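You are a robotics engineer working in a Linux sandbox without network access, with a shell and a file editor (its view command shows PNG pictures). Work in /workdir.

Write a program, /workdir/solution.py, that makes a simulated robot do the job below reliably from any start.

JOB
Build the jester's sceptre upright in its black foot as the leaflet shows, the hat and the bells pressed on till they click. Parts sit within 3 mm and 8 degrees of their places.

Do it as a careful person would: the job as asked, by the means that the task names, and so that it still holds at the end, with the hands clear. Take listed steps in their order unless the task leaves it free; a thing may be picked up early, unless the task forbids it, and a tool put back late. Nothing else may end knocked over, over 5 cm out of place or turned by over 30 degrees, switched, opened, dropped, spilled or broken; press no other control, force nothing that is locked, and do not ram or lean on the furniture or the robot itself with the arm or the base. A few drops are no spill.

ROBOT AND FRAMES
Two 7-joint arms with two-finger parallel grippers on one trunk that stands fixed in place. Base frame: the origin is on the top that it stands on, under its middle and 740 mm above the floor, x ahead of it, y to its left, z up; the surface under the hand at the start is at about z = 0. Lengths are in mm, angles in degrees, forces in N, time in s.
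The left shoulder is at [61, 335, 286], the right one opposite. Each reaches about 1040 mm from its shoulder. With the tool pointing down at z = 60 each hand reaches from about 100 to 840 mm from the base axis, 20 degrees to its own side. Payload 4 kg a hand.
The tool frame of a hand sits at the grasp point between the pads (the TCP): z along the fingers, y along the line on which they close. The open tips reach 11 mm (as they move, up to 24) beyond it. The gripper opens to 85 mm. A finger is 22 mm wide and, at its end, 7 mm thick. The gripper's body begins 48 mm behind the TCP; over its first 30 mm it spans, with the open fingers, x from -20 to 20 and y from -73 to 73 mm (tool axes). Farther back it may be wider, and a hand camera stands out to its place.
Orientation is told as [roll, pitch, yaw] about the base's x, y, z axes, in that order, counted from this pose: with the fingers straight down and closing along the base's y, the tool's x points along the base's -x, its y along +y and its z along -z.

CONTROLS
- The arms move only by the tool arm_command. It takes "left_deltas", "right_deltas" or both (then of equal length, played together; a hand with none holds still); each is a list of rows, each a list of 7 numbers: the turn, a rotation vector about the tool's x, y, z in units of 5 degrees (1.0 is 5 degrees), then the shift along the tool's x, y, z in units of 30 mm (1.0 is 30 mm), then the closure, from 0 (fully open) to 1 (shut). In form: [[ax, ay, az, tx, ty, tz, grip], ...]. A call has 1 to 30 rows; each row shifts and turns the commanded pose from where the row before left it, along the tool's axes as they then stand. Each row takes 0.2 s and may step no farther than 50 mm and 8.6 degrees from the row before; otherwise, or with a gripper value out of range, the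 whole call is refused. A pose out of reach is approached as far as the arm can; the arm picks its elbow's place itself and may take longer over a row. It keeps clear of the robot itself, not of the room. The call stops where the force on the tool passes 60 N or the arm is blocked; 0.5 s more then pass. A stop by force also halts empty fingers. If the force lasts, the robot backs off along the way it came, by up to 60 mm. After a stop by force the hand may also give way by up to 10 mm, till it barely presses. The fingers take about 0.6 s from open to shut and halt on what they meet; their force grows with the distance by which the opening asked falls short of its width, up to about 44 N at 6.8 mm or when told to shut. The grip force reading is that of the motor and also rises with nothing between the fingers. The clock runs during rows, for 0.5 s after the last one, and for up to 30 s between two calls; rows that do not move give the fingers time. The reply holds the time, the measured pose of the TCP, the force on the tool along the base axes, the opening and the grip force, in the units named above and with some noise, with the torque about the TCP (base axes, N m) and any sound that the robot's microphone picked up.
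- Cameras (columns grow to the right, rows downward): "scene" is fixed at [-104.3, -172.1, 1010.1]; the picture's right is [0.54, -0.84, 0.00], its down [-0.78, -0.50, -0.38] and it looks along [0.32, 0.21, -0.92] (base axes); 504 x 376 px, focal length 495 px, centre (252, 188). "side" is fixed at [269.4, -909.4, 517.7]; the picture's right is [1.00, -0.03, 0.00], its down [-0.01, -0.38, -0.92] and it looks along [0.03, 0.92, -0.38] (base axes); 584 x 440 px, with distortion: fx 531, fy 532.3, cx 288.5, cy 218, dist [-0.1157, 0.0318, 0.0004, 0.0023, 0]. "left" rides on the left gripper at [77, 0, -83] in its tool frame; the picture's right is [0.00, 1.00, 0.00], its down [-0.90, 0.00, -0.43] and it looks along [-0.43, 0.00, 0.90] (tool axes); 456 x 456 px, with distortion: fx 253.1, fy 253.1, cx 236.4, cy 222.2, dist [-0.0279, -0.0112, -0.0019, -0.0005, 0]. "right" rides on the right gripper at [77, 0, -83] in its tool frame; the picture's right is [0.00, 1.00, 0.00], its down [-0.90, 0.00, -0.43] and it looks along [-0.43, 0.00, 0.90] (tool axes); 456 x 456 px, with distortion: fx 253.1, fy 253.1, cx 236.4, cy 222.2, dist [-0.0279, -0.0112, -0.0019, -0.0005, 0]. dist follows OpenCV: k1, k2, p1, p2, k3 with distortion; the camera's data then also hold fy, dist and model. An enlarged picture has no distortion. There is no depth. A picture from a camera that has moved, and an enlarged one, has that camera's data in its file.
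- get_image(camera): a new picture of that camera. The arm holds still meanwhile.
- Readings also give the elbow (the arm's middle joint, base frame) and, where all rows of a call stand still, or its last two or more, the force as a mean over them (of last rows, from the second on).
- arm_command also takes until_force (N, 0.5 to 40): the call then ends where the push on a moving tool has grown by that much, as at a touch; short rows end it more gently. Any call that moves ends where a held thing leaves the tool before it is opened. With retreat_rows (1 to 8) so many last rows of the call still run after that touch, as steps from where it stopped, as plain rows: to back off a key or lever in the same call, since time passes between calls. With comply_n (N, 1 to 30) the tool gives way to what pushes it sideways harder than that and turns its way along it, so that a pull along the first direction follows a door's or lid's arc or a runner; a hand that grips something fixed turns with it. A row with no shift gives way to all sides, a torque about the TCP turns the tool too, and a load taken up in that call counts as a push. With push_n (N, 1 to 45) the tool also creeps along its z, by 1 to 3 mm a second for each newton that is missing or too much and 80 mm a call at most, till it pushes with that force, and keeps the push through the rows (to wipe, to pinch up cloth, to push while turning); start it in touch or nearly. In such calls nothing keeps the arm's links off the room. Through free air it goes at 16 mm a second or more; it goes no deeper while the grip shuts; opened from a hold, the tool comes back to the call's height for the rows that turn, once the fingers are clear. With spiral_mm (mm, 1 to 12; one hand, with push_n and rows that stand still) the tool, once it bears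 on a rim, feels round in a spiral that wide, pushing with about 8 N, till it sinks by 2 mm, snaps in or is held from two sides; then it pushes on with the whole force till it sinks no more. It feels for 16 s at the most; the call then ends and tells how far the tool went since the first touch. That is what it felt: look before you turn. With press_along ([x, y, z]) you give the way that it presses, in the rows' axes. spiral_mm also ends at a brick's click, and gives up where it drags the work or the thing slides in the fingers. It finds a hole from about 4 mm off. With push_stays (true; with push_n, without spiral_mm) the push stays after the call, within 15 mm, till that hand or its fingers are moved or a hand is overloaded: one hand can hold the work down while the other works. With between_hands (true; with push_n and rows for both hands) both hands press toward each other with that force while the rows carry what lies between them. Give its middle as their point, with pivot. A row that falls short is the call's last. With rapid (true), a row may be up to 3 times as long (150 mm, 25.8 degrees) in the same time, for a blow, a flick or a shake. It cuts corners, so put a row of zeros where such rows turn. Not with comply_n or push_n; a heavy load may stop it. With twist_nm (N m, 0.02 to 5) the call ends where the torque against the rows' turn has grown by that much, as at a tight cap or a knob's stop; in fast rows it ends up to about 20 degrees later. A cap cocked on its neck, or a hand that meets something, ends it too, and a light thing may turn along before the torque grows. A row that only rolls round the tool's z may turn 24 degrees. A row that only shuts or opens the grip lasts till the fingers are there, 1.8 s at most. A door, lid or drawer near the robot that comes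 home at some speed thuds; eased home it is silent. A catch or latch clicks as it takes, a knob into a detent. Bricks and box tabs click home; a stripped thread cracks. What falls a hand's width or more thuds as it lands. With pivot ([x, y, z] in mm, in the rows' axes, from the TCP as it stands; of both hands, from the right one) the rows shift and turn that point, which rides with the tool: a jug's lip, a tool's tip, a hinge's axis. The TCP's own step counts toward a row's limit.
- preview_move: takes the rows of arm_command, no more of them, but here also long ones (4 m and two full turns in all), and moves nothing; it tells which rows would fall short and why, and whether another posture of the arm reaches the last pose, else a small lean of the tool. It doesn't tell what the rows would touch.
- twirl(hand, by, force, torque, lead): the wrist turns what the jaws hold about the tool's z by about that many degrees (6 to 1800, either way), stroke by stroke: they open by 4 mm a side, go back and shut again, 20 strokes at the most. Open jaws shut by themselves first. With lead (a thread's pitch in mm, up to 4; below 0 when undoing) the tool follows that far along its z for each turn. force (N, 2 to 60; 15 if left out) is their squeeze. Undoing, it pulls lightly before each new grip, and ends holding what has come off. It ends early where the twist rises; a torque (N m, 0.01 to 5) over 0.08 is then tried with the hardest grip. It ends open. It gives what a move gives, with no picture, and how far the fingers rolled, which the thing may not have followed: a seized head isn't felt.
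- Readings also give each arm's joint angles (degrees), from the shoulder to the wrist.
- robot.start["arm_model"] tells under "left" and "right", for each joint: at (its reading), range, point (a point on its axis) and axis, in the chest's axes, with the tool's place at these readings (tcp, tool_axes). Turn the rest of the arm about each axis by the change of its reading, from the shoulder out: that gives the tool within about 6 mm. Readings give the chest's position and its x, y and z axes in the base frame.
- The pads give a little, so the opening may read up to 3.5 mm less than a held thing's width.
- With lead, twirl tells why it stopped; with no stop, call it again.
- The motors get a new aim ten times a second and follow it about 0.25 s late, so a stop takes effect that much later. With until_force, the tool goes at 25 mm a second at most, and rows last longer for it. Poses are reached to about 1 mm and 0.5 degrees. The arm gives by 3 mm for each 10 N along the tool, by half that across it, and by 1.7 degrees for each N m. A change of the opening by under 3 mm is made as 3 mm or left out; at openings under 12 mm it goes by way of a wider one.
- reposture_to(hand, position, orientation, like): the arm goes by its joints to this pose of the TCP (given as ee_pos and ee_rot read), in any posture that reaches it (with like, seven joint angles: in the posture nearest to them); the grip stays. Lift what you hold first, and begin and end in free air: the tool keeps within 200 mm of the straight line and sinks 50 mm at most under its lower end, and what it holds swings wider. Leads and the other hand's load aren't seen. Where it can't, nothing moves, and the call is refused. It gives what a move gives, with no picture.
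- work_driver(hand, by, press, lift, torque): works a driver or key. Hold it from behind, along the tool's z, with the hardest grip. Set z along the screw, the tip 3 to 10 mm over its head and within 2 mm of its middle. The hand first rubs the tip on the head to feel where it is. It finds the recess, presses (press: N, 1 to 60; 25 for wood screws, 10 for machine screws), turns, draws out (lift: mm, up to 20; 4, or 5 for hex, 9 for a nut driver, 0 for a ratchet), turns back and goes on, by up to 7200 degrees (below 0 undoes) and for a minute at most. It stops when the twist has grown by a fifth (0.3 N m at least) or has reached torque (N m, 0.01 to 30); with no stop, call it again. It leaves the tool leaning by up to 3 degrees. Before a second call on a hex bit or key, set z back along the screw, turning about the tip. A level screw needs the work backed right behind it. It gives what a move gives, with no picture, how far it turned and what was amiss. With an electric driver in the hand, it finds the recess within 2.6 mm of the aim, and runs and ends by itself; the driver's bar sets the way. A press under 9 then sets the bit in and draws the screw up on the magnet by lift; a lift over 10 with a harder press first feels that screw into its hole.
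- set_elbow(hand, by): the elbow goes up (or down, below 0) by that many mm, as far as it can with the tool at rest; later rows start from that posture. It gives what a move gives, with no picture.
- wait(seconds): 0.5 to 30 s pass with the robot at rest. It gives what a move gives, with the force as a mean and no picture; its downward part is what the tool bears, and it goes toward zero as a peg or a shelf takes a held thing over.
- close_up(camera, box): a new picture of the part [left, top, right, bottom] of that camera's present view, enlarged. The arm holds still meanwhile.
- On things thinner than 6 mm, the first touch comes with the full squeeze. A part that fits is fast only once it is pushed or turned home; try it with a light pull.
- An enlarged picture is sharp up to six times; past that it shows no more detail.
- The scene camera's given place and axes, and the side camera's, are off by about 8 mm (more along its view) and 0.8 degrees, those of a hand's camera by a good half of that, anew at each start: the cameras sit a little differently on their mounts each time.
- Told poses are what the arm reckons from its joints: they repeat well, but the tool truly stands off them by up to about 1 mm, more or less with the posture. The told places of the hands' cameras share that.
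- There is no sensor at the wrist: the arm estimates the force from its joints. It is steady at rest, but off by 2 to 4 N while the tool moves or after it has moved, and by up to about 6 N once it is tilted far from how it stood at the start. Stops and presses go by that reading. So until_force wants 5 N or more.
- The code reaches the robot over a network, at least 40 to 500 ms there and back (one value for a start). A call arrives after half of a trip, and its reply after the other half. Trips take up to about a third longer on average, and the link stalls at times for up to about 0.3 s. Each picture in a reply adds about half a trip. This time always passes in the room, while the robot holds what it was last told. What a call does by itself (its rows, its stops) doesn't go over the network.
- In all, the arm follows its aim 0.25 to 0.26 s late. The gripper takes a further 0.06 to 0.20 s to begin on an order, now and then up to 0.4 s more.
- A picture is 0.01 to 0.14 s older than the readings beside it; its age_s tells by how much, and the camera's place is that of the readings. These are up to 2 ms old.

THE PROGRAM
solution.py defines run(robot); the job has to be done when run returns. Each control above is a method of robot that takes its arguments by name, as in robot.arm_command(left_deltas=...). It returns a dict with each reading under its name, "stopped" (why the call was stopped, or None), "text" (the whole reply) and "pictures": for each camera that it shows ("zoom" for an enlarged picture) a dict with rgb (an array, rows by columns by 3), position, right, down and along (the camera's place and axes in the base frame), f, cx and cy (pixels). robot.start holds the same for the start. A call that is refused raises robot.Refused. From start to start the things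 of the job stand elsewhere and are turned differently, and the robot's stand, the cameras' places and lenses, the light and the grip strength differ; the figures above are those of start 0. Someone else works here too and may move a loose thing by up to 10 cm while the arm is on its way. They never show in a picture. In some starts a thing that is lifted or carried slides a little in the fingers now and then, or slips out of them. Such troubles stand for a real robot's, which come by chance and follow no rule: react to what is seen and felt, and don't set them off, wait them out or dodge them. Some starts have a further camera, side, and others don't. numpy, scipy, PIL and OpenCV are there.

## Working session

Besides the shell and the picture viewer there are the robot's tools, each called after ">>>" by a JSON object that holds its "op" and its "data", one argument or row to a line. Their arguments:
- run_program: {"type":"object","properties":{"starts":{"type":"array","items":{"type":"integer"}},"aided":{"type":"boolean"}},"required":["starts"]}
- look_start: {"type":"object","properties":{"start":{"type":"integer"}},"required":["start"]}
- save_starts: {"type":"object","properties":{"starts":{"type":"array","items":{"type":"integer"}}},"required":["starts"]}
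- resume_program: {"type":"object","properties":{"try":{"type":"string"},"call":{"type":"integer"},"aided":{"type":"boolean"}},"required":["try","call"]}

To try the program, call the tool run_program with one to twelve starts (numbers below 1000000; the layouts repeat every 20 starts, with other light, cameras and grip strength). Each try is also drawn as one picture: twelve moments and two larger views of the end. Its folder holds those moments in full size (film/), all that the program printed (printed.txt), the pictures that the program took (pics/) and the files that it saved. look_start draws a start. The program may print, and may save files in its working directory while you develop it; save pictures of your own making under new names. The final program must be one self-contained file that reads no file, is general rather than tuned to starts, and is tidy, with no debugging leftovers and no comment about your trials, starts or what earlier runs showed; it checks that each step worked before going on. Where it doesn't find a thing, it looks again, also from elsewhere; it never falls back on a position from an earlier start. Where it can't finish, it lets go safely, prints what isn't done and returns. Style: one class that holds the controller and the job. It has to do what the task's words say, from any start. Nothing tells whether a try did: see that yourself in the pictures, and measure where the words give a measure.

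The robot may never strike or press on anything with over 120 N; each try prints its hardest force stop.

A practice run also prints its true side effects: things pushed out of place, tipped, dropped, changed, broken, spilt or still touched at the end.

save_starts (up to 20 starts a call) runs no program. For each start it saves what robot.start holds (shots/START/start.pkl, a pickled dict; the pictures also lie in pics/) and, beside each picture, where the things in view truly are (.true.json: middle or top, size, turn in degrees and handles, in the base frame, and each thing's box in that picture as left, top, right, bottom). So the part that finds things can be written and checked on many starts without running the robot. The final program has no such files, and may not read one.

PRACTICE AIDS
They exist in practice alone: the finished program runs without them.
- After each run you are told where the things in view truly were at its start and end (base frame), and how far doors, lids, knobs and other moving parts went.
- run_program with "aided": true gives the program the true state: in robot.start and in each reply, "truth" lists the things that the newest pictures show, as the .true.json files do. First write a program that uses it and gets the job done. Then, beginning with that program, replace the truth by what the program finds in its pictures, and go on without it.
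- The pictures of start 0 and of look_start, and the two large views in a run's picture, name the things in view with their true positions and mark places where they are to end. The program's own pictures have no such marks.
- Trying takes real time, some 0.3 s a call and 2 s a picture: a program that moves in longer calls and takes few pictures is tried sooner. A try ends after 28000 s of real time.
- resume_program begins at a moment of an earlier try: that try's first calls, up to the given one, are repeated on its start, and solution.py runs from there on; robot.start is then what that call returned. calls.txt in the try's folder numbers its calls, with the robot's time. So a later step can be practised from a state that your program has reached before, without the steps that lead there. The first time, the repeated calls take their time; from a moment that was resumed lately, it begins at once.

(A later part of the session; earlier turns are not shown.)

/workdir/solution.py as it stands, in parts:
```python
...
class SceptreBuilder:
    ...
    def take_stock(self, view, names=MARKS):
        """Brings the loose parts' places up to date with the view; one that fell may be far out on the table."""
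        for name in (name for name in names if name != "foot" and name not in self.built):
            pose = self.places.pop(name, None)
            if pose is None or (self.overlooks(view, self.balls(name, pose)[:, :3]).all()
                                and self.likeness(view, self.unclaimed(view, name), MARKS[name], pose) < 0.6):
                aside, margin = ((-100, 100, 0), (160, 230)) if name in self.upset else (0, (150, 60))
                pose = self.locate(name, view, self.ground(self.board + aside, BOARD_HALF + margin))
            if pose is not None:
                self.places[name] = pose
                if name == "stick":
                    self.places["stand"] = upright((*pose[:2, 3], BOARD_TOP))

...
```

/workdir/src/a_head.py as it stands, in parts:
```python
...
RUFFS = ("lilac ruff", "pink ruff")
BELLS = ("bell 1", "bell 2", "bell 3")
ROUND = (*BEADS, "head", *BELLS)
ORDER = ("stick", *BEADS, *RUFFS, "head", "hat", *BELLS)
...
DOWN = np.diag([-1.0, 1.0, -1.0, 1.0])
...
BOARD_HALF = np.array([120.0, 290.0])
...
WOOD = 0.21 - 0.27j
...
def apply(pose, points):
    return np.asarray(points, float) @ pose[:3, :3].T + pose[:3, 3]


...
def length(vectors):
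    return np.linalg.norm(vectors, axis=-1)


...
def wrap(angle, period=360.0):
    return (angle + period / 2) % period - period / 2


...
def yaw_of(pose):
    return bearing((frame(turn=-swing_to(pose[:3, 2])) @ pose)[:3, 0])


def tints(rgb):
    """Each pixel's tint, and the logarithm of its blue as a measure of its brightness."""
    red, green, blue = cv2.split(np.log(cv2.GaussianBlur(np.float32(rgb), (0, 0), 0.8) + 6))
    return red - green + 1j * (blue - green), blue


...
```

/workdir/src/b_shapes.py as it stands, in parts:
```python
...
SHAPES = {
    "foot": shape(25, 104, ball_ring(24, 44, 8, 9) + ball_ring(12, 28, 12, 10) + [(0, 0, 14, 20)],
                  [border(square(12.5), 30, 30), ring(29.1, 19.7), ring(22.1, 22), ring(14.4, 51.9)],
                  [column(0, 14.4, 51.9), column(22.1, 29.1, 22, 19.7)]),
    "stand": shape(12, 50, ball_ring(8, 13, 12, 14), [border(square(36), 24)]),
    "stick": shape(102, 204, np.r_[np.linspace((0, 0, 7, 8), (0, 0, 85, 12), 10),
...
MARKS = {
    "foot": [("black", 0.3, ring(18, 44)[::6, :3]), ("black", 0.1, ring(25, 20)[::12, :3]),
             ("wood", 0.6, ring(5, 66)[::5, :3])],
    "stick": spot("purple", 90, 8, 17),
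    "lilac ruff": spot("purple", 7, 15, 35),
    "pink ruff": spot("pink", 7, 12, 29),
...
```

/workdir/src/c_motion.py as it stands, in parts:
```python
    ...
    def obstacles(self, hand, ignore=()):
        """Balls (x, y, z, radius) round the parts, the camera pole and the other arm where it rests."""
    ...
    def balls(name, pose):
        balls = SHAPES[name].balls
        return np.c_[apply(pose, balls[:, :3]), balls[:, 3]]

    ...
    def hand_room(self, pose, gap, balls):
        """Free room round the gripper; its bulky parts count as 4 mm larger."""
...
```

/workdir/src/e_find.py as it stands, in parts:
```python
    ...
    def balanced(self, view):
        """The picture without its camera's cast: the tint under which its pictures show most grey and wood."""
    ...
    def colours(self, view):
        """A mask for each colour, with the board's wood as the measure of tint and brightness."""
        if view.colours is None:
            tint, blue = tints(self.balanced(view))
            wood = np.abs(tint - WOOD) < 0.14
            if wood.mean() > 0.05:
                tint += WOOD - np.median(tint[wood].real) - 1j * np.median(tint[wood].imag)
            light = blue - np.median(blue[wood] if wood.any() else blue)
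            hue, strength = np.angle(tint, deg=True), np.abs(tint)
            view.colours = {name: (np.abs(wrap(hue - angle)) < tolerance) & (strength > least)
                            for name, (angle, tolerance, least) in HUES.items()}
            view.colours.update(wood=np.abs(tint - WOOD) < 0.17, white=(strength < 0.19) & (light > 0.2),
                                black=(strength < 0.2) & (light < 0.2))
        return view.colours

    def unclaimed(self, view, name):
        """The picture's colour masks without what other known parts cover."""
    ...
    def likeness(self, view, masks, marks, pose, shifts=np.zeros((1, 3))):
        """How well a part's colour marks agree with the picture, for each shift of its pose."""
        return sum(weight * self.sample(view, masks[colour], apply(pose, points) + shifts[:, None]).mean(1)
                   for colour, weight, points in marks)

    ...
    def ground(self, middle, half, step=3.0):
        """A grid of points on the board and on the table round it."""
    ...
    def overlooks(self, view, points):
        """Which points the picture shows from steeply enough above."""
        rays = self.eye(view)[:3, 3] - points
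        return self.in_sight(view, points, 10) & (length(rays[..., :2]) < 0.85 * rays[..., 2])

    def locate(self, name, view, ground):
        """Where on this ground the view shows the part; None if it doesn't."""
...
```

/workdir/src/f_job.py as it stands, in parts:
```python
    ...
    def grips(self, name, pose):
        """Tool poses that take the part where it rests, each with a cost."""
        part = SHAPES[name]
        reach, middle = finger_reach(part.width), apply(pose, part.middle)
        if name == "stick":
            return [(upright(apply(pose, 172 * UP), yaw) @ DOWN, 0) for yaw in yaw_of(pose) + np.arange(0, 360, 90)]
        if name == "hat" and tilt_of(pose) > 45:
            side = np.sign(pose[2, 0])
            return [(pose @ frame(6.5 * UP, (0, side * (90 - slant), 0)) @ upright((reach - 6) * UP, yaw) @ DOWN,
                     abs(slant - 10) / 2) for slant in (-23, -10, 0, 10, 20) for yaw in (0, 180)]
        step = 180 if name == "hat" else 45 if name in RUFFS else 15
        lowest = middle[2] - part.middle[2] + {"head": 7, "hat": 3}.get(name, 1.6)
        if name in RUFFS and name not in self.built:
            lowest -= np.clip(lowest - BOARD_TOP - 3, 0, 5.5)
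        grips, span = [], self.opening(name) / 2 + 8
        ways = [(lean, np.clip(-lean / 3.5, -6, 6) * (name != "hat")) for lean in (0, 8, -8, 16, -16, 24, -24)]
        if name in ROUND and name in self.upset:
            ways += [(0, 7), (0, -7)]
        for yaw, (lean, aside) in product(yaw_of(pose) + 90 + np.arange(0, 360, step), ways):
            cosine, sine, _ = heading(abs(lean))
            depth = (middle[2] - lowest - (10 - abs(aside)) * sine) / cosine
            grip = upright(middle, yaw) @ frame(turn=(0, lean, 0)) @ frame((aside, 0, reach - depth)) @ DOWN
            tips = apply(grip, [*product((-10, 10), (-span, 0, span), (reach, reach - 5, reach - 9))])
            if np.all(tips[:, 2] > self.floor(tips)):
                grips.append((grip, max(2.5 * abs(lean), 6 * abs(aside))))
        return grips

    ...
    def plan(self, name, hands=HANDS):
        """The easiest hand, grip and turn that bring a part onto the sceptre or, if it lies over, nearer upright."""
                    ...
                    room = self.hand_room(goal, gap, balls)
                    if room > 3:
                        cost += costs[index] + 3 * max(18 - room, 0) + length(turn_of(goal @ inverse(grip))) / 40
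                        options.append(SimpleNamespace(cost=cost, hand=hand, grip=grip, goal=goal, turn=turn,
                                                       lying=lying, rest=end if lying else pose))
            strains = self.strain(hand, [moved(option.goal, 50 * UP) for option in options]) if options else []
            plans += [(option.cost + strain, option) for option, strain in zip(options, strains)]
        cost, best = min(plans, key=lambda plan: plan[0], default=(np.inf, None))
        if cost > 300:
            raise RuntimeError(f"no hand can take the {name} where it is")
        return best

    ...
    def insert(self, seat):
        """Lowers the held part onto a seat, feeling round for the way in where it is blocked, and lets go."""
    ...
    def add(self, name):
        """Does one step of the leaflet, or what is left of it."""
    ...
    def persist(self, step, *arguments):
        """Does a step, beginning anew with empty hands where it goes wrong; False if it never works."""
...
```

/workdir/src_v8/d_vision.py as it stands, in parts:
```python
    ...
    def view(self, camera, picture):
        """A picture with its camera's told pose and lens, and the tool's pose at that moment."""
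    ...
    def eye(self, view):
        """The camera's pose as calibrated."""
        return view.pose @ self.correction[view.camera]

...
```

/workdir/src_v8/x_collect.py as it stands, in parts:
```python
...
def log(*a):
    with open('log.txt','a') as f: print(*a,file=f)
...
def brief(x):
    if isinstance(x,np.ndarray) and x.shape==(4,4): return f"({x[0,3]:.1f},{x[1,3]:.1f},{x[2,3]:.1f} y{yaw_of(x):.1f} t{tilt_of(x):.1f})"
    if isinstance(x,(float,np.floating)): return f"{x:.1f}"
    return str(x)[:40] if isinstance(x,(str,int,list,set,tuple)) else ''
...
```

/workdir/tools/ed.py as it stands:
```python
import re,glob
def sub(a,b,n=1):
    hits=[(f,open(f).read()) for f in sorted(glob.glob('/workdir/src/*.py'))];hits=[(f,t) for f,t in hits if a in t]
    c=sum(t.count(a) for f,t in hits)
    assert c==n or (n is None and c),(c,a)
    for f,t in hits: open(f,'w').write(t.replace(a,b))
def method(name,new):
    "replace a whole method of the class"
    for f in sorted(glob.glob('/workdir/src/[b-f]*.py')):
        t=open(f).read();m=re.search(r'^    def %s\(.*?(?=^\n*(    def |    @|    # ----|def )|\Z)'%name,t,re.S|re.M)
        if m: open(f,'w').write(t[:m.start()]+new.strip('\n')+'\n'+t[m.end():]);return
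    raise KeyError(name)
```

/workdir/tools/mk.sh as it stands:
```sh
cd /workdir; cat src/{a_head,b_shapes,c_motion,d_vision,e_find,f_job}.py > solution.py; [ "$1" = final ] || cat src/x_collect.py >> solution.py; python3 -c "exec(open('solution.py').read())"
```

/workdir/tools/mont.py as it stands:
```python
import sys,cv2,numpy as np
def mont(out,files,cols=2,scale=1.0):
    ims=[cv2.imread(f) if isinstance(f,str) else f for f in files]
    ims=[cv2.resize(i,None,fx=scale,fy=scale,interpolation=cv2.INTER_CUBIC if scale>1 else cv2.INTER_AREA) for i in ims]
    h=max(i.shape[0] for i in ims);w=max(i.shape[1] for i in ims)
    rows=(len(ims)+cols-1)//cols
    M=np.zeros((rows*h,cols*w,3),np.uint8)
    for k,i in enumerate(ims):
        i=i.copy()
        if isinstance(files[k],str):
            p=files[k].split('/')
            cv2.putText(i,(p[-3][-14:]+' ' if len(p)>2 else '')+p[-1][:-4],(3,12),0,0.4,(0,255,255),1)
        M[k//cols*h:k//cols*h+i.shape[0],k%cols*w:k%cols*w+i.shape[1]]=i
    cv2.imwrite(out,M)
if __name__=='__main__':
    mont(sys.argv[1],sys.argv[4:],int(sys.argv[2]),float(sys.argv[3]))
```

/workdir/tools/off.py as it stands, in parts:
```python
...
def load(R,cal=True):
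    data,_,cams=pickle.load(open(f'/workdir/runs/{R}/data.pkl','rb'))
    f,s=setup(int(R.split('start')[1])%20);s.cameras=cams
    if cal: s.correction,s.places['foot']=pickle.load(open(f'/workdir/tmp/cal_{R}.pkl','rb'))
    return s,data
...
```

View /workdir/runs/032_start102/film.png

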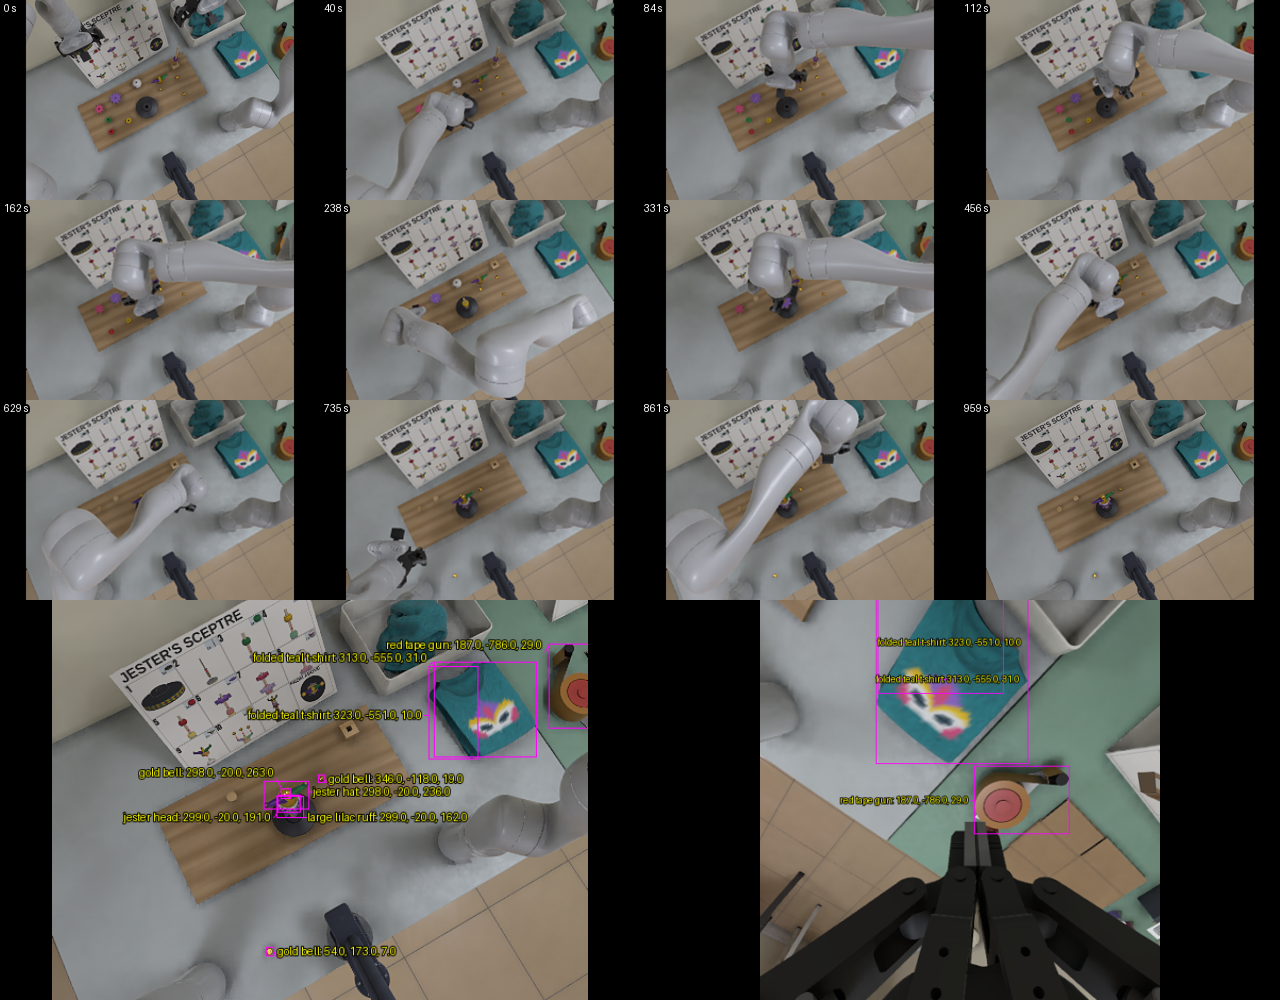

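```bash
cd /workdir && export OMP_NUM_THREADS=1 OPENBLAS_NUM_THREADS=1 && cat > tmp/h4.py <<'EOF'
exec(open('/workdir/tools/off.py').read())
s,data=load('032_start102',False)
p=np.array([54,173,0.])
for d in data[:114]:
    if d[0]=='survey': s.balanced(d[2])
d=data[114];v=d[2];v.colours=None;s.correction=d[5];s.places=dict(d[4]);s.board=apply(s.places['foot'],(45,0,-11));s.built=list(ORDER[:9]);s.upset={'bell 2'}
print({k:d[3][k]['centre'] for k in BELLS})
g=s.ground(s.board+(-100,100,0),BOARD_HALF+(160,230));print(g.min(0),g.max(0))
g=g[length(g-p)<20];m=s.unclaimed(v,'bell 2')
print(s.overlooks(v,g).mean(),s.likeness(v,m,MARKS['bell 2'],np.eye(4),g).max(),m['gold'].sum())
print(s.locate('bell 2',v,g))
cv2.imwrite('tmp/a.png',np.hstack([v.rgb[...,::-1],np.dstack([m['gold']*255]*3)]))
EOF
python3 tmp/h4.py
```

```text
{'bell 1': [346.0, -118.0, 19.0], 'bell 2': [54.0, 173.0, 7.0], 'bell 3': [298.0, -20.0, 263.0]}
[ -37.55 -439.37    0.  ] [505.45 598.63  11.  ]
1.0 0.3333333333333333 167
None
```

View /workdir/tmp/a.png

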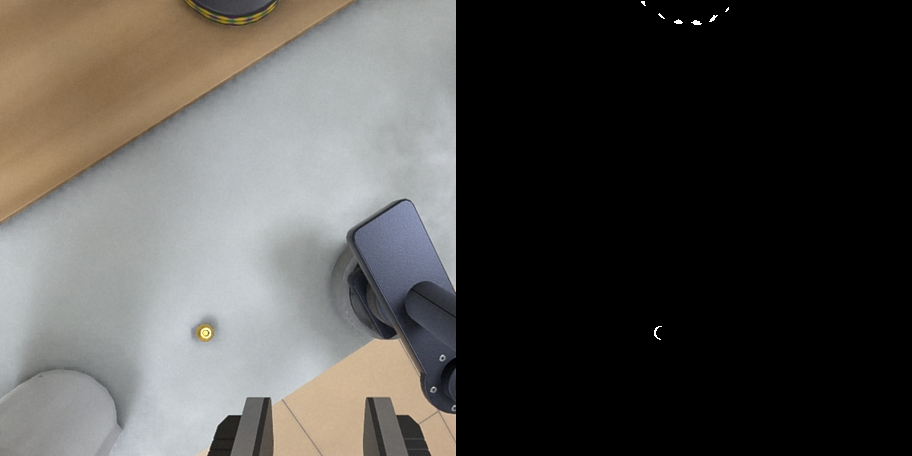

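```bash
cd /workdir && export OMP_NUM_THREADS=1 OPENBLAS_NUM_THREADS=1 && cat >> tmp/h4.py <<'EOF'
t,b=tints(s.balanced(v));wood=abs(t-WOOD)<.14;t+=WOOD - np.median(t[wood].real) - 1j * np.median(t[wood].imag)
for y in (329,332):
    print(v.rgb[y,195:217].T);print(np.angle(t[y,195:217],deg=True).round()%360);print(abs(t[y,195:217]).round(2));print((b-np.median(b[wood]))[y,195:217].round(2))
print(np.median(v.rgb[wood],0))
EOF
python3 tmp/h4.py | tail -13
```

```text
[[137 150 168 167 165 155 187 254 255 255 255 255 255 255 255 185 159 164 153 144 147 149]
 [136 142 148 140 134 125 162 236 255 255 252 250 255 255 245 162 135 146 144 142 149 153]
 [129 120 101  72  56  47  88 170 206 197 187 189 206 211 185  97  71  97 119 136 152 157]]
[306. 297. 292. 288. 286. 286. 286. 285. 283. 280. 279. 279. 280. 283. 285. 288. 288. 290. 295. 310.  47.  91.]
[0.07 0.19 0.37 0.58 0.75 0.74 0.54 0.37 0.31 0.31 0.31 0.3  0.27 0.26 0.3  0.42 0.49 0.38 0.2  0.06 0.02 0.03]
[ 0.31  0.21  0.05 -0.19 -0.39 -0.34  0.04  0.38  0.53  0.55  0.56  0.56  0.58  0.6   0.49  0.19 -0.04  0.02  0.2   0.34  0.44  0.49]
[[143 163 158 150 135 187 255 218 244 255 255 255 249 121 195 255 178 149 152 152 158 155]
 [134 145 133 122 107 165 255 200 226 249 246 252 235 105 182 255 160 129 137 148 159 162]
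 [121 107  70  50  37 102 201 126 133 143 137 151 150  43 140 225 109  72  96 133 160 164]]
[308. 295. 289. 286. 286. 286. 282. 282. 280. 277. 276. 276. 279. 283. 285. 286. 288. 289. 292. 300. 349. 103.]
[0.14 0.31 0.55 0.77 0.74 0.46 0.33 0.39 0.49 0.52 0.51 0.49 0.49 0.46 0.26 0.21 0.32 0.43 0.3  0.12 0.02 0.03]
[ 0.24  0.08 -0.2  -0.49 -0.43  0.11  0.48  0.43  0.33  0.36  0.4   0.4   0.24  0.08  0.42  0.58  0.27 -0.03  0.08  0.32  0.47  0.53]
[154. 127.  94.]
```

```bash
cd /workdir && export OMP_NUM_THREADS=1 OPENBLAS_NUM_THREADS=1 && cat > tmp/h5.py <<'EOF'
exec(open('/workdir/tools/off.py').read())
import glob
tot=dict(views=0,false=0,hit=0,miss=0)
for R in sorted(glob.glob('runs/032_*')+glob.glob('runs/022_*')+glob.glob('runs/023_*')):
    s,data=load(R[5:],False);last=-9
    for k,d in enumerate(data):
        v=d[2];v.colours=None;v.slopes=None
        if v.focal[0]>520 or 'foot' not in d[4] or k<14 or d[1]: continue
        s.correction=d[5];s.places=dict(d[4]);s.board=apply(s.places['foot'],(45,0,-11))
        if not all(n in s.places for n in ORDER if n!='bell 2'): continue
        if k>135: break
        tot['views']+=1
        if 'bell 2' in s.places:
            s.places['x']=s.places['bell 2'];SHAPES['x']=SHAPES['bell 2'];del s.places['bell 2']
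        p=s.locate('bell 2',v,s.ground(s.board+(-100,100,0),BOARD_HALF+(160,230)))
        if p is not None: tot['false']+=1;print(R,k,'extra',brief(p))
        s.places=dict(d[4])
        for n in (*BELLS,'yellow bead'):
            P=s.places.get(n)
            if P is not None and P[2,3]<40 and s.overlooks(v,s.balls(n,P)[:,:3]).all():
                tot['hit' if s.likeness(v,s.unclaimed(v,n),MARKS[n],P)>=.6 else 'miss']+=1
        v.colours=v.slopes=None
print(tot)
EOF
(python3 tmp/h5.py > tmp/h5_old.txt 2>&1 &) ; sleep 8; python3 - <<'EOF'
import sys;sys.path.insert(0,'tools')
from ed import *
sub("""            view.colours.update(wood=np.abs(tint - WOOD) < 0.17, white=(strength < 0.19) & (light > 0.2),
                                black=(strength < 0.2) & (light < 0.2))
""","""            glints = (np.abs(wrap(hue - 279)) < 10) & (strength > 0.24)
            view.colours.update(wood=np.abs(tint - WOOD) < 0.17, white=(strength < 0.19) & (light > 0.2),
                                black=(strength < 0.2) & (light < 0.2),
                                gold=ndimage.binary_propagation(view.colours["gold"], mask=glints))
""")
EOF
python3 tmp/h5.py > tmp/h5_new.txt 2>&1; sleep 5; cat tmp/h5_old.txt; echo; cat tmp/h5_new.txt
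```

```text
runs/023_start13 118 extra (273.2,-276.2,11.0 y0.0 t0.0)
runs/023_start15 126 extra (316.0,-300.9,11.0 y0.0 t0.0)
runs/023_start16 118 extra (253.1,-275.0,11.0 y0.0 t0.0)
runs/023_start17 118 extra (363.6,-67.3,11.0 y0.0 t0.0)
runs/032_start104 35 extra (160.4,80.2,11.0 y-0.0 t0.0)
runs/032_start104 117 extra (159.7,309.2,-0.0 y0.0 t0.0)
runs/032_start139 108 extra (365.2,181.3,0.0 y-0.0 t0.0)
{'views': 345, 'false': 7, 'hit': 360, 'miss': 11}

runs/023_start13 118 extra (273.3,-276.3,11.0 y0.0 t0.0)
runs/023_start15 126 extra (316.0,-300.9,11.0 y0.0 t0.0)
runs/023_start16 118 extra (253.1,-275.0,11.0 y0.0 t0.0)
runs/023_start17 118 extra (363.6,-67.3,11.0 y0.0 t0.0)
runs/032_start102 114 extra (54.6,173.9,-0.0 y0.0 t0.0)
runs/032_start102 128 extra (54.5,173.9,-0.0 y0.0 t0.0)
runs/032_start104 35 extra (157.2,92.2,11.0 y0.0 t0.0)
runs/032_start104 114 extra (160.7,309.3,0.0 y0.0 t0.0)
runs/032_start104 117 extra (159.7,309.2,-0.0 y0.0 t0.0)
runs/032_start139 108 extra (365.2,181.4,0.0 y-0.0 t0.0)
{'views': 345, 'false': 10, 'hit': 363, 'miss': 8}
```

```bash
cd /workdir && export OMP_NUM_THREADS=1 OPENBLAS_NUM_THREADS=1; cat tmp/code3.txt; (timeout 1500 python3 tmp/c3.py > tmp/c3.txt 2>&1 &); cat > tmp/code4.txt <<'EOF'
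s.places.pop('bell 2',None);s.upset.add('bell 2')
print(s.built)
print(s.persist(s.add,'bell 2'))
s.persist(s.draw_back)
EOF
python3 tools/resume.py 032_139 108 < tmp/code4.txt
```

```text
s.finished.remove('bell 3');keep=s.places['bell 3']
try: s.press('bell 3')
except RuntimeError as e: print('feel test:',e);s.built.append('bell 3');s.places['bell 3']=keep
print(s.persist(s.add,'bell 3'),s.persist(s.draw_back))
```

>>> {"op": "resume_program", "data": {
  "try": "032_start139",
  "call": 519,
  "aided": true
}}

```text
start 139: the program ran to its end; ended at 778 s after 32 calls; force stops 0; side effects: none; picture: runs/033_start139/film.png
truly, at the start (base frame, mm): striped stick middle [418.0, -335.0, 117.0], turned -90.0 degrees; green bead middle [268.0, 66.0, 19.0], turned -162.0 degrees; yellow bead middle [403.0, -193.0, 19.0], turned -112.0 degrees; red bead middle [341.0, 17.0, 19.0], turned -90.0 degrees; large lilac ruff middle [408.0, -10.0, 23.0], turned -90.0 degrees; small pink ruff middle [398.0, 80.0, 23.0], turned -90.0 degrees; jester head middle [396.0, -131.0, 30.0], turned -2.0 degrees; jester hat middle [409.0, -261.0, 23.0], turned -10.0 degrees; gold bell middle [353.0, -40.0, 19.0], turned 143.0 degrees; gold bell middle [253.0, -197.0, 19.0], turned -142.0 degrees; gold bell middle [352.0, -330.0, 19.0], turned 117.0 degrees; sceptre leaflet middle [629.0, -101.0, 133.0], turned -90.0 degrees; teal painting t-shirt middle [570.0, -614.0, 36.0], its own corners (two of the hem, then the upper outer ends) [[649.0, -609.0, 5.0], [577.0, -618.0, 5.0], [521.0, -516.0, 5.0], [625.0, -691.0, 5.0]], the middle of its top edge [486.0, -591.0, 9.0], 20% lying open; shirt basket middle [573.0, -605.0, 45.0], turned 90.0 degrees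; folded teal t-shirt middle [313.0, -655.0, 31.0], turned -89.0 degrees; folded teal t-shirt middle [323.0, -651.0, 10.0], turned -91.0 degrees
truly, at the end (base frame, mm): striped stick middle [298.0, -120.0, 123.0], turned -91.0 degrees; green bead middle [298.0, -120.0, 119.0], turned -171.0 degrees; yellow bead middle [298.0, -120.0, 134.0], turned -115.0 degrees; red bead middle [298.0, -120.0, 150.0], turned -96.0 degrees; large lilac ruff middle [298.0, -120.0, 162.0], turned -135.0 degrees; small pink ruff middle [298.0, -120.0, 169.0], turned -91.0 degrees; jester head middle [298.0, -120.0, 191.0], turned -90.0 degrees; jester hat middle [298.0, -120.0, 236.0], turned -91.0 degrees; gold bell middle [353.0, -40.0, 19.0], turned 143.0 degrees; gold bell middle [364.0, 181.0, 8.0], turned 86.0 degrees; gold bell middle [298.0, -120.0, 263.0], turned 117.0 degrees; folded teal t-shirt middle [313.0, -655.0, 31.0], turned -89.0 degrees; folded teal t-shirt middle [323.0, -651.0, 10.0], turned -91.0 degrees; red tape gun middle [187.0, -886.0, 29.0], turned 10.0 degrees; teal painting t-shirt middle [570.0, -614.0, 36.0], its own corners (two of the hem, then the upper outer ends) [[649.0, -609.0, 5.0], [577.0, -618.0, 5.0], [521.0, -516.0, 5.0], [625.0, -691.0, 5.0]], the middle of its top edge [486.0, -591.0, 9.0], 20% lying open; shirt basket middle [573.0, -605.0, 45.0], turned 90.0 degrees
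['stick', 'green bead', 'yellow bead', 'red bead', 'lilac ruff', 'pink ruff', 'head', 'hat', 'bell 1']
Trouble: no hand can take the bell 2 where it is
Trouble: no hand can take the bell 2 where it is
Trouble: no hand can take the bell 2 where it is
Trouble: no hand can take the bell 2 where it is
Trouble: no hand can take the bell 2 where it is
Trouble: no hand can take the bell 2 where it is
False
```

```bash
cd /workdir && export OMP_NUM_THREADS=1 OPENBLAS_NUM_THREADS=1 && cut -c1-150 runs/033_start139/log.txt | head -20; cat tmp/c3.txt | tail -15; cat > tmp/h6.py <<'EOF'
exec(open('/workdir/tools/off.py').read())
s,data=load('033_start139',False)
d=data[-1];s.correction=d[5];s.places=dict(d[4]);s.board=apply(s.places['foot'],(45,0,-11));s.built=list(ORDER[:9]);s.upset={'bell 2'};s.at_work='left'
_,dd=load('032_start139',False)
n='bell 2';P=s.places[n]=dd[115][4][n];print(brief(P),s.board,P[:3,2])
for g,c in s.grips(n,P): print(brief(g@DOWN),c,round(200*abs(g[:3,1]@P[:3,2])),round(s.hand_room(g,28,s.obstacles('left',[n]))))
print(s.plan(n).cost)
EOF
python3 tmp/h6.py
```

```text
  put_back #3
 add #3 bell 2
  survey #3 left ['bell 2']
    locate bell 2 1 (364.9,181.2,-0.0 y-0.0 t0.0) err [ 1.3  0.2 -1.3] y-0 T124
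  examine #9 left bell 2 (364.9,179.9,28.0 y90.0 t164.0)
    fit bell 2 3 (364.0,180.5,0.2 y-0.0 t0.0) 0.86 err [ 0.4 -0.5 -1.1] y-0 T124
    fit ball of bell 2 7 (364.1,180.5,1.0 y-0.0 t0.0) 0.53 
    fit ball of bell 2 7 (364.1,180.5,1.0 y-0.0 t0.0) 0.53 
    fit bell 2 7 (358.8,182.4,12.3 y-4.6 t126.3) 0.51 err [ 0.5 -0.5 -0.1] y-0 T124
    fit bell 2 3 (358.7,182.3,12.3 y-4.6 t126.3) 0.62 err [ 0.4 -0.5 -0.1] y-0 T124
FAIL add #29 no hand can take the bell 2 where it is
  put_back #29
 add #29 bell 2
FAIL add #29 no hand can take the bell 2 where it is
  put_back #29
 add #29 bell 2
FAIL add #29 no hand can take the bell 2 where it is
  put_back #29
 add #29 bell 2
FAIL add #29 no hand can take the bell 2 where it is
Traceback (most recent call last):
  File "/workdir/tmp/c3.py", line 8, in <module>
    for p in sorted(glob.glob('runs/022_*/data.pkl'))[int(sys.argv[1])::2]:
                                                          ~~~~~~~~^^^
IndexError: list index out of range
(358.9,182.1,12.0 y0.2 t124.4) [ 343.06 -119.86   -0.  ] [ 0.79 -0.25 -0.57]
(364.4,179.0,29.1 y90.2 t16.0) 40.0 157 24
(364.4,177.4,29.3 y90.2 t24.0) 60.0 157 21
(364.3,187.3,27.3 y90.2 t0.0) 42 157 28
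(364.4,179.0,29.1 y-89.8 t16.0) 40.0 157 24
(364.4,177.4,29.3 y-89.8 t24.0) 60.0 157 21
(364.3,187.3,27.3 y-89.8 t0.0) 42 157 28
222.44573245266875
```

```bash
cd /workdir && export OMP_NUM_THREADS=1 OPENBLAS_NUM_THREADS=1 && python3 - <<'EOF'
import sys;sys.path.insert(0,'tools')
from ed import *
sub("""        step = 180 if name == "hat" else 45 if name in RUFFS else 15
""","""        step = 180 if name == "hat" else 45 if name in RUFFS else 15
        yaws = yaw_of(pose) * (name not in ROUND) + np.arange(90, 450, step)
""")
sub("""in product(yaw_of(pose) + 90 + np.arange(0, 360, step), ways):""","""in product(yaws, ways):""")
sub("""        if cost > 300:
            raise""","""        if cost > 400:
            del self.places[name]
            raise""")
EOF
(timeout 1500 python3 tmp/c3.py 0 > tmp/c3a.txt 2>&1 &); python3 tools/resume.py 032_139 108 < tmp/code4.txt
```

```text
(no output)
```

>>> {"op": "resume_program", "data": {
  "try": "032_start139",
  "call": 519,
  "aided": true
}}

```text
start 139: the program ran to its end; ended at 1071 s after 232 calls; force stops 0; side effects: none; picture: runs/034_start139/film.png
truly, at the start (base frame, mm): striped stick middle [418.0, -335.0, 117.0], turned -90.0 degrees; green bead middle [268.0, 66.0, 19.0], turned -162.0 degrees; yellow bead middle [403.0, -193.0, 19.0], turned -112.0 degrees; red bead middle [341.0, 17.0, 19.0], turned -90.0 degrees; large lilac ruff middle [408.0, -10.0, 23.0], turned -90.0 degrees; small pink ruff middle [398.0, 80.0, 23.0], turned -90.0 degrees; jester head middle [396.0, -131.0, 30.0], turned -2.0 degrees; jester hat middle [409.0, -261.0, 23.0], turned -10.0 degrees; gold bell middle [353.0, -40.0, 19.0], turned 143.0 degrees; gold bell middle [253.0,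 -197.0, 19.0], turned -142.0 degrees; gold bell middle [352.0, -330.0, 19.0], turned 117.0 degrees; sceptre leaflet middle [629.0, -101.0, 133.0], turned -90.0 degrees; teal painting t-shirt middle [570.0, -614.0, 36.0], its own corners (two of the hem, then the upper outer ends) [[649.0, -609.0, 5.0], [577.0, -618.0, 5.0], [521.0, -516.0, 5.0], [625.0, -691.0, 5.0]], the middle of its top edge [486.0, -591.0, 9.0], 20% lying open; shirt basket middle [573.0, -605.0, 45.0], turned 90.0 degrees; folded teal t-shirt middle [313.0, -655.0, 31.0], turned -89.0 degrees; folded teal t-shirt middle [323.0, -651.0, 10.0], turned -91.0 degrees
truly, at the end (base frame, mm): striped stick middle [298.0, -120.0, 123.0], turned -90.0 degrees; green bead middle [298.0, -120.0, 119.0], turned -171.0 degrees; yellow bead middle [298.0, -121.0, 134.0], turned -114.0 degrees; red bead middle [298.0, -120.0, 150.0], turned -95.0 degrees; large lilac ruff middle [298.0, -120.0, 162.0], turned -135.0 degrees; small pink ruff middle [298.0, -120.0, 169.0], turned -90.0 degrees; jester head middle [298.0, -120.0, 191.0], turned -89.0 degrees; jester hat middle [298.0, -120.0, 236.0], turned -90.0 degrees; gold bell middle [353.0, -40.0, 19.0], turned 143.0 degrees; gold bell middle [298.0, -80.0, 258.0], turned -160.0 degrees; gold bell middle [298.0, -120.0, 263.0], turned 118.0 degrees; folded teal t-shirt middle [313.0, -655.0, 31.0], turned -89.0 degrees; folded teal t-shirt middle [323.0, -651.0, 10.0], turned -91.0 degrees; red tape gun middle [187.0, -886.0, 29.0], turned 10.0 degrees; teal painting t-shirt middle [570.0, -614.0, 36.0], its own corners (two of the hem, then the upper outer ends) [[649.0, -609.0, 5.0], [577.0, -618.0, 5.0], [521.0, -516.0, 5.0], [625.0, -691.0, 5.0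]], the middle of its top edge [486.0, -591.0, 9.0], 20% lying open; shirt basket middle [573.0, -605.0, 45.0], turned 90.0 degrees
['stick', 'green bead', 'yellow bead', 'red bead', 'lilac ruff', 'pink ruff', 'head', 'hat', 'bell 1']
True
```

```bash
cd /workdir && export OMP_NUM_THREADS=1 OPENBLAS_NUM_THREADS=1; cat tmp/c3a.txt | cut -c1-160 | tail; (timeout 1500 python3 tmp/c3.py 1 > tmp/c3b.txt 2>&1 &); python3 tools/resume.py 032_102 105 < tmp/code4.txt
```

```text
022_start100 []
022_start102 []
022_start104 []
022_start106 []
022_start108 []
022_start110 []
146 {'foot': [250.0, 29.0], 'stand': [369.0, -185.0], 'stick': [369.0, -185.0], 'lilac ruff': [360.0, 138.0], 'pink ruff': [350.0, 229.0], 'head': [349.0, 2.0],
```

>>> {"op": "resume_program", "data": {
  "try": "032_start102",
  "call": 484,
  "aided": true
}}

```text
start 102: the program ran to its end; ended at 1042 s after 264 calls; force stops 0; side effects: none; picture: runs/035_start102/film.png
truly, at the start (base frame, mm): striped stick middle [418.0, -235.0, 117.0], turned -90.0 degrees; green bead middle [332.0, 165.0, 19.0], turned 49.0 degrees; yellow bead middle [284.0, 84.0, 19.0], turned -127.0 degrees; red bead middle [277.0, 177.0, 19.0], turned -67.0 degrees; large lilac ruff middle [408.0, 90.0, 23.0], turned -90.0 degrees; small pink ruff middle [398.0, 180.0, 23.0], turned -90.0 degrees; jester head middle [422.0, -31.0, 30.0], turned 175.0 degrees; jester hat middle [388.0, -135.0, 36.0], turned -90.0 degrees; gold bell middle [346.0, -118.0, 19.0], turned -133.0 degrees; gold bell middle [271.0, -203.0, 19.0], turned 160.0 degrees; gold bell middle [360.0, -216.0, 19.0], turned 24.0 degrees; sceptre leaflet middle [610.0, -49.0, 133.0], turned -86.0 degrees; sceptre work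 board middle [343.0, -20.0, 18.0], turned -90.0 degrees; teal painting t-shirt middle [570.0, -514.0, 36.0], its own corners (two of the hem, then the upper outer ends) [[649.0, -509.0, 5.0], [577.0, -518.0, 5.0], [521.0, -416.0, 5.0], [625.0, -591.0, 5.0]], the middle of its top edge [486.0, -491.0, 9.0], 20% lying open; shirt basket middle [573.0, -505.0, 45.0], turned 90.0 degrees; iron foot middle [298.0, -20.0, 26.0], turned -90.0 degrees
truly, at the end (base frame, mm): striped stick middle [298.0, -20.0, 123.0], turned -90.0 degrees; green bead middle [299.0, -20.0, 119.0], turned 44.0 degrees; yellow bead middle [298.0, -21.0, 134.0], turned -124.0 degrees; red bead middle [298.0, -20.0, 150.0], turned -72.0 degrees; large lilac ruff middle [299.0, -20.0, 162.0], turned -90.0 degrees; small pink ruff middle [298.0, -20.0, 169.0], turned -90.0 degrees; jester head middle [299.0, -20.0, 191.0], turned -91.0 degrees; jester hat middle [298.0, -20.0, 236.0], turned -90.0 degrees; gold bell middle [346.0, -118.0, 19.0], turned -133.0 degrees; gold bell middle [298.0, 20.0, 258.0], turned 55.0 degrees; gold bell middle [298.0, -20.0, 263.0], turned 24.0 degrees; folded teal t-shirt middle [313.0, -555.0, 31.0], turned -89.0 degrees; folded teal t-shirt middle [323.0, -551.0, 10.0], turned -91.0 degrees; red tape gun middle [187.0, -786.0, 29.0], turned 10.0 degrees
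['stick', 'green bead', 'yellow bead', 'red bead', 'lilac ruff', 'pink ruff', 'head', 'hat', 'bell 1']
True
```

```bash
cd /workdir && export OMP_NUM_THREADS=1 OPENBLAS_NUM_THREADS=1 && cut -c1-100 tmp/c3b.txt; python3 - <<'EOF'
import sys;sys.path.insert(0,'tools')
from ed import *
sub("""                if name == "stick":
                    self.places["stand"]""","""                if name == "stick" and name not in self.upset:
                    self.places["stand"]""")
EOF
bash tools/mk.sh final && python3 tools/lint.py; cp -r src src_v9; grep -c "pickle\|log(" solution.py; grep -n "log(" solution.py; tail -5 solution.py
```

```text
022_start101 []
022_start103 []
022_start105 []
022_start107 []
022_start109 []
022_start111 []
undefined attrs set() unused {'build', '__init__'}
unused globals set()
mount undefined {'trouble'} unused set()
persist undefined {'trouble'} unused set()
2
39:# A tint is log(red / green) + i log(blue / green); a hue is its angle, tolerance and least strength.
120:    red, green, blue = cv2.split(np.log(cv2.GaussianBlur(np.float32(rgb), (0, 0), 0.8) + 6))
        print("The sceptre is built." if done and clear else "Not done: " + ", ".join(left_over))


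def run(robot):
    SceptreBuilder(robot).build()
```

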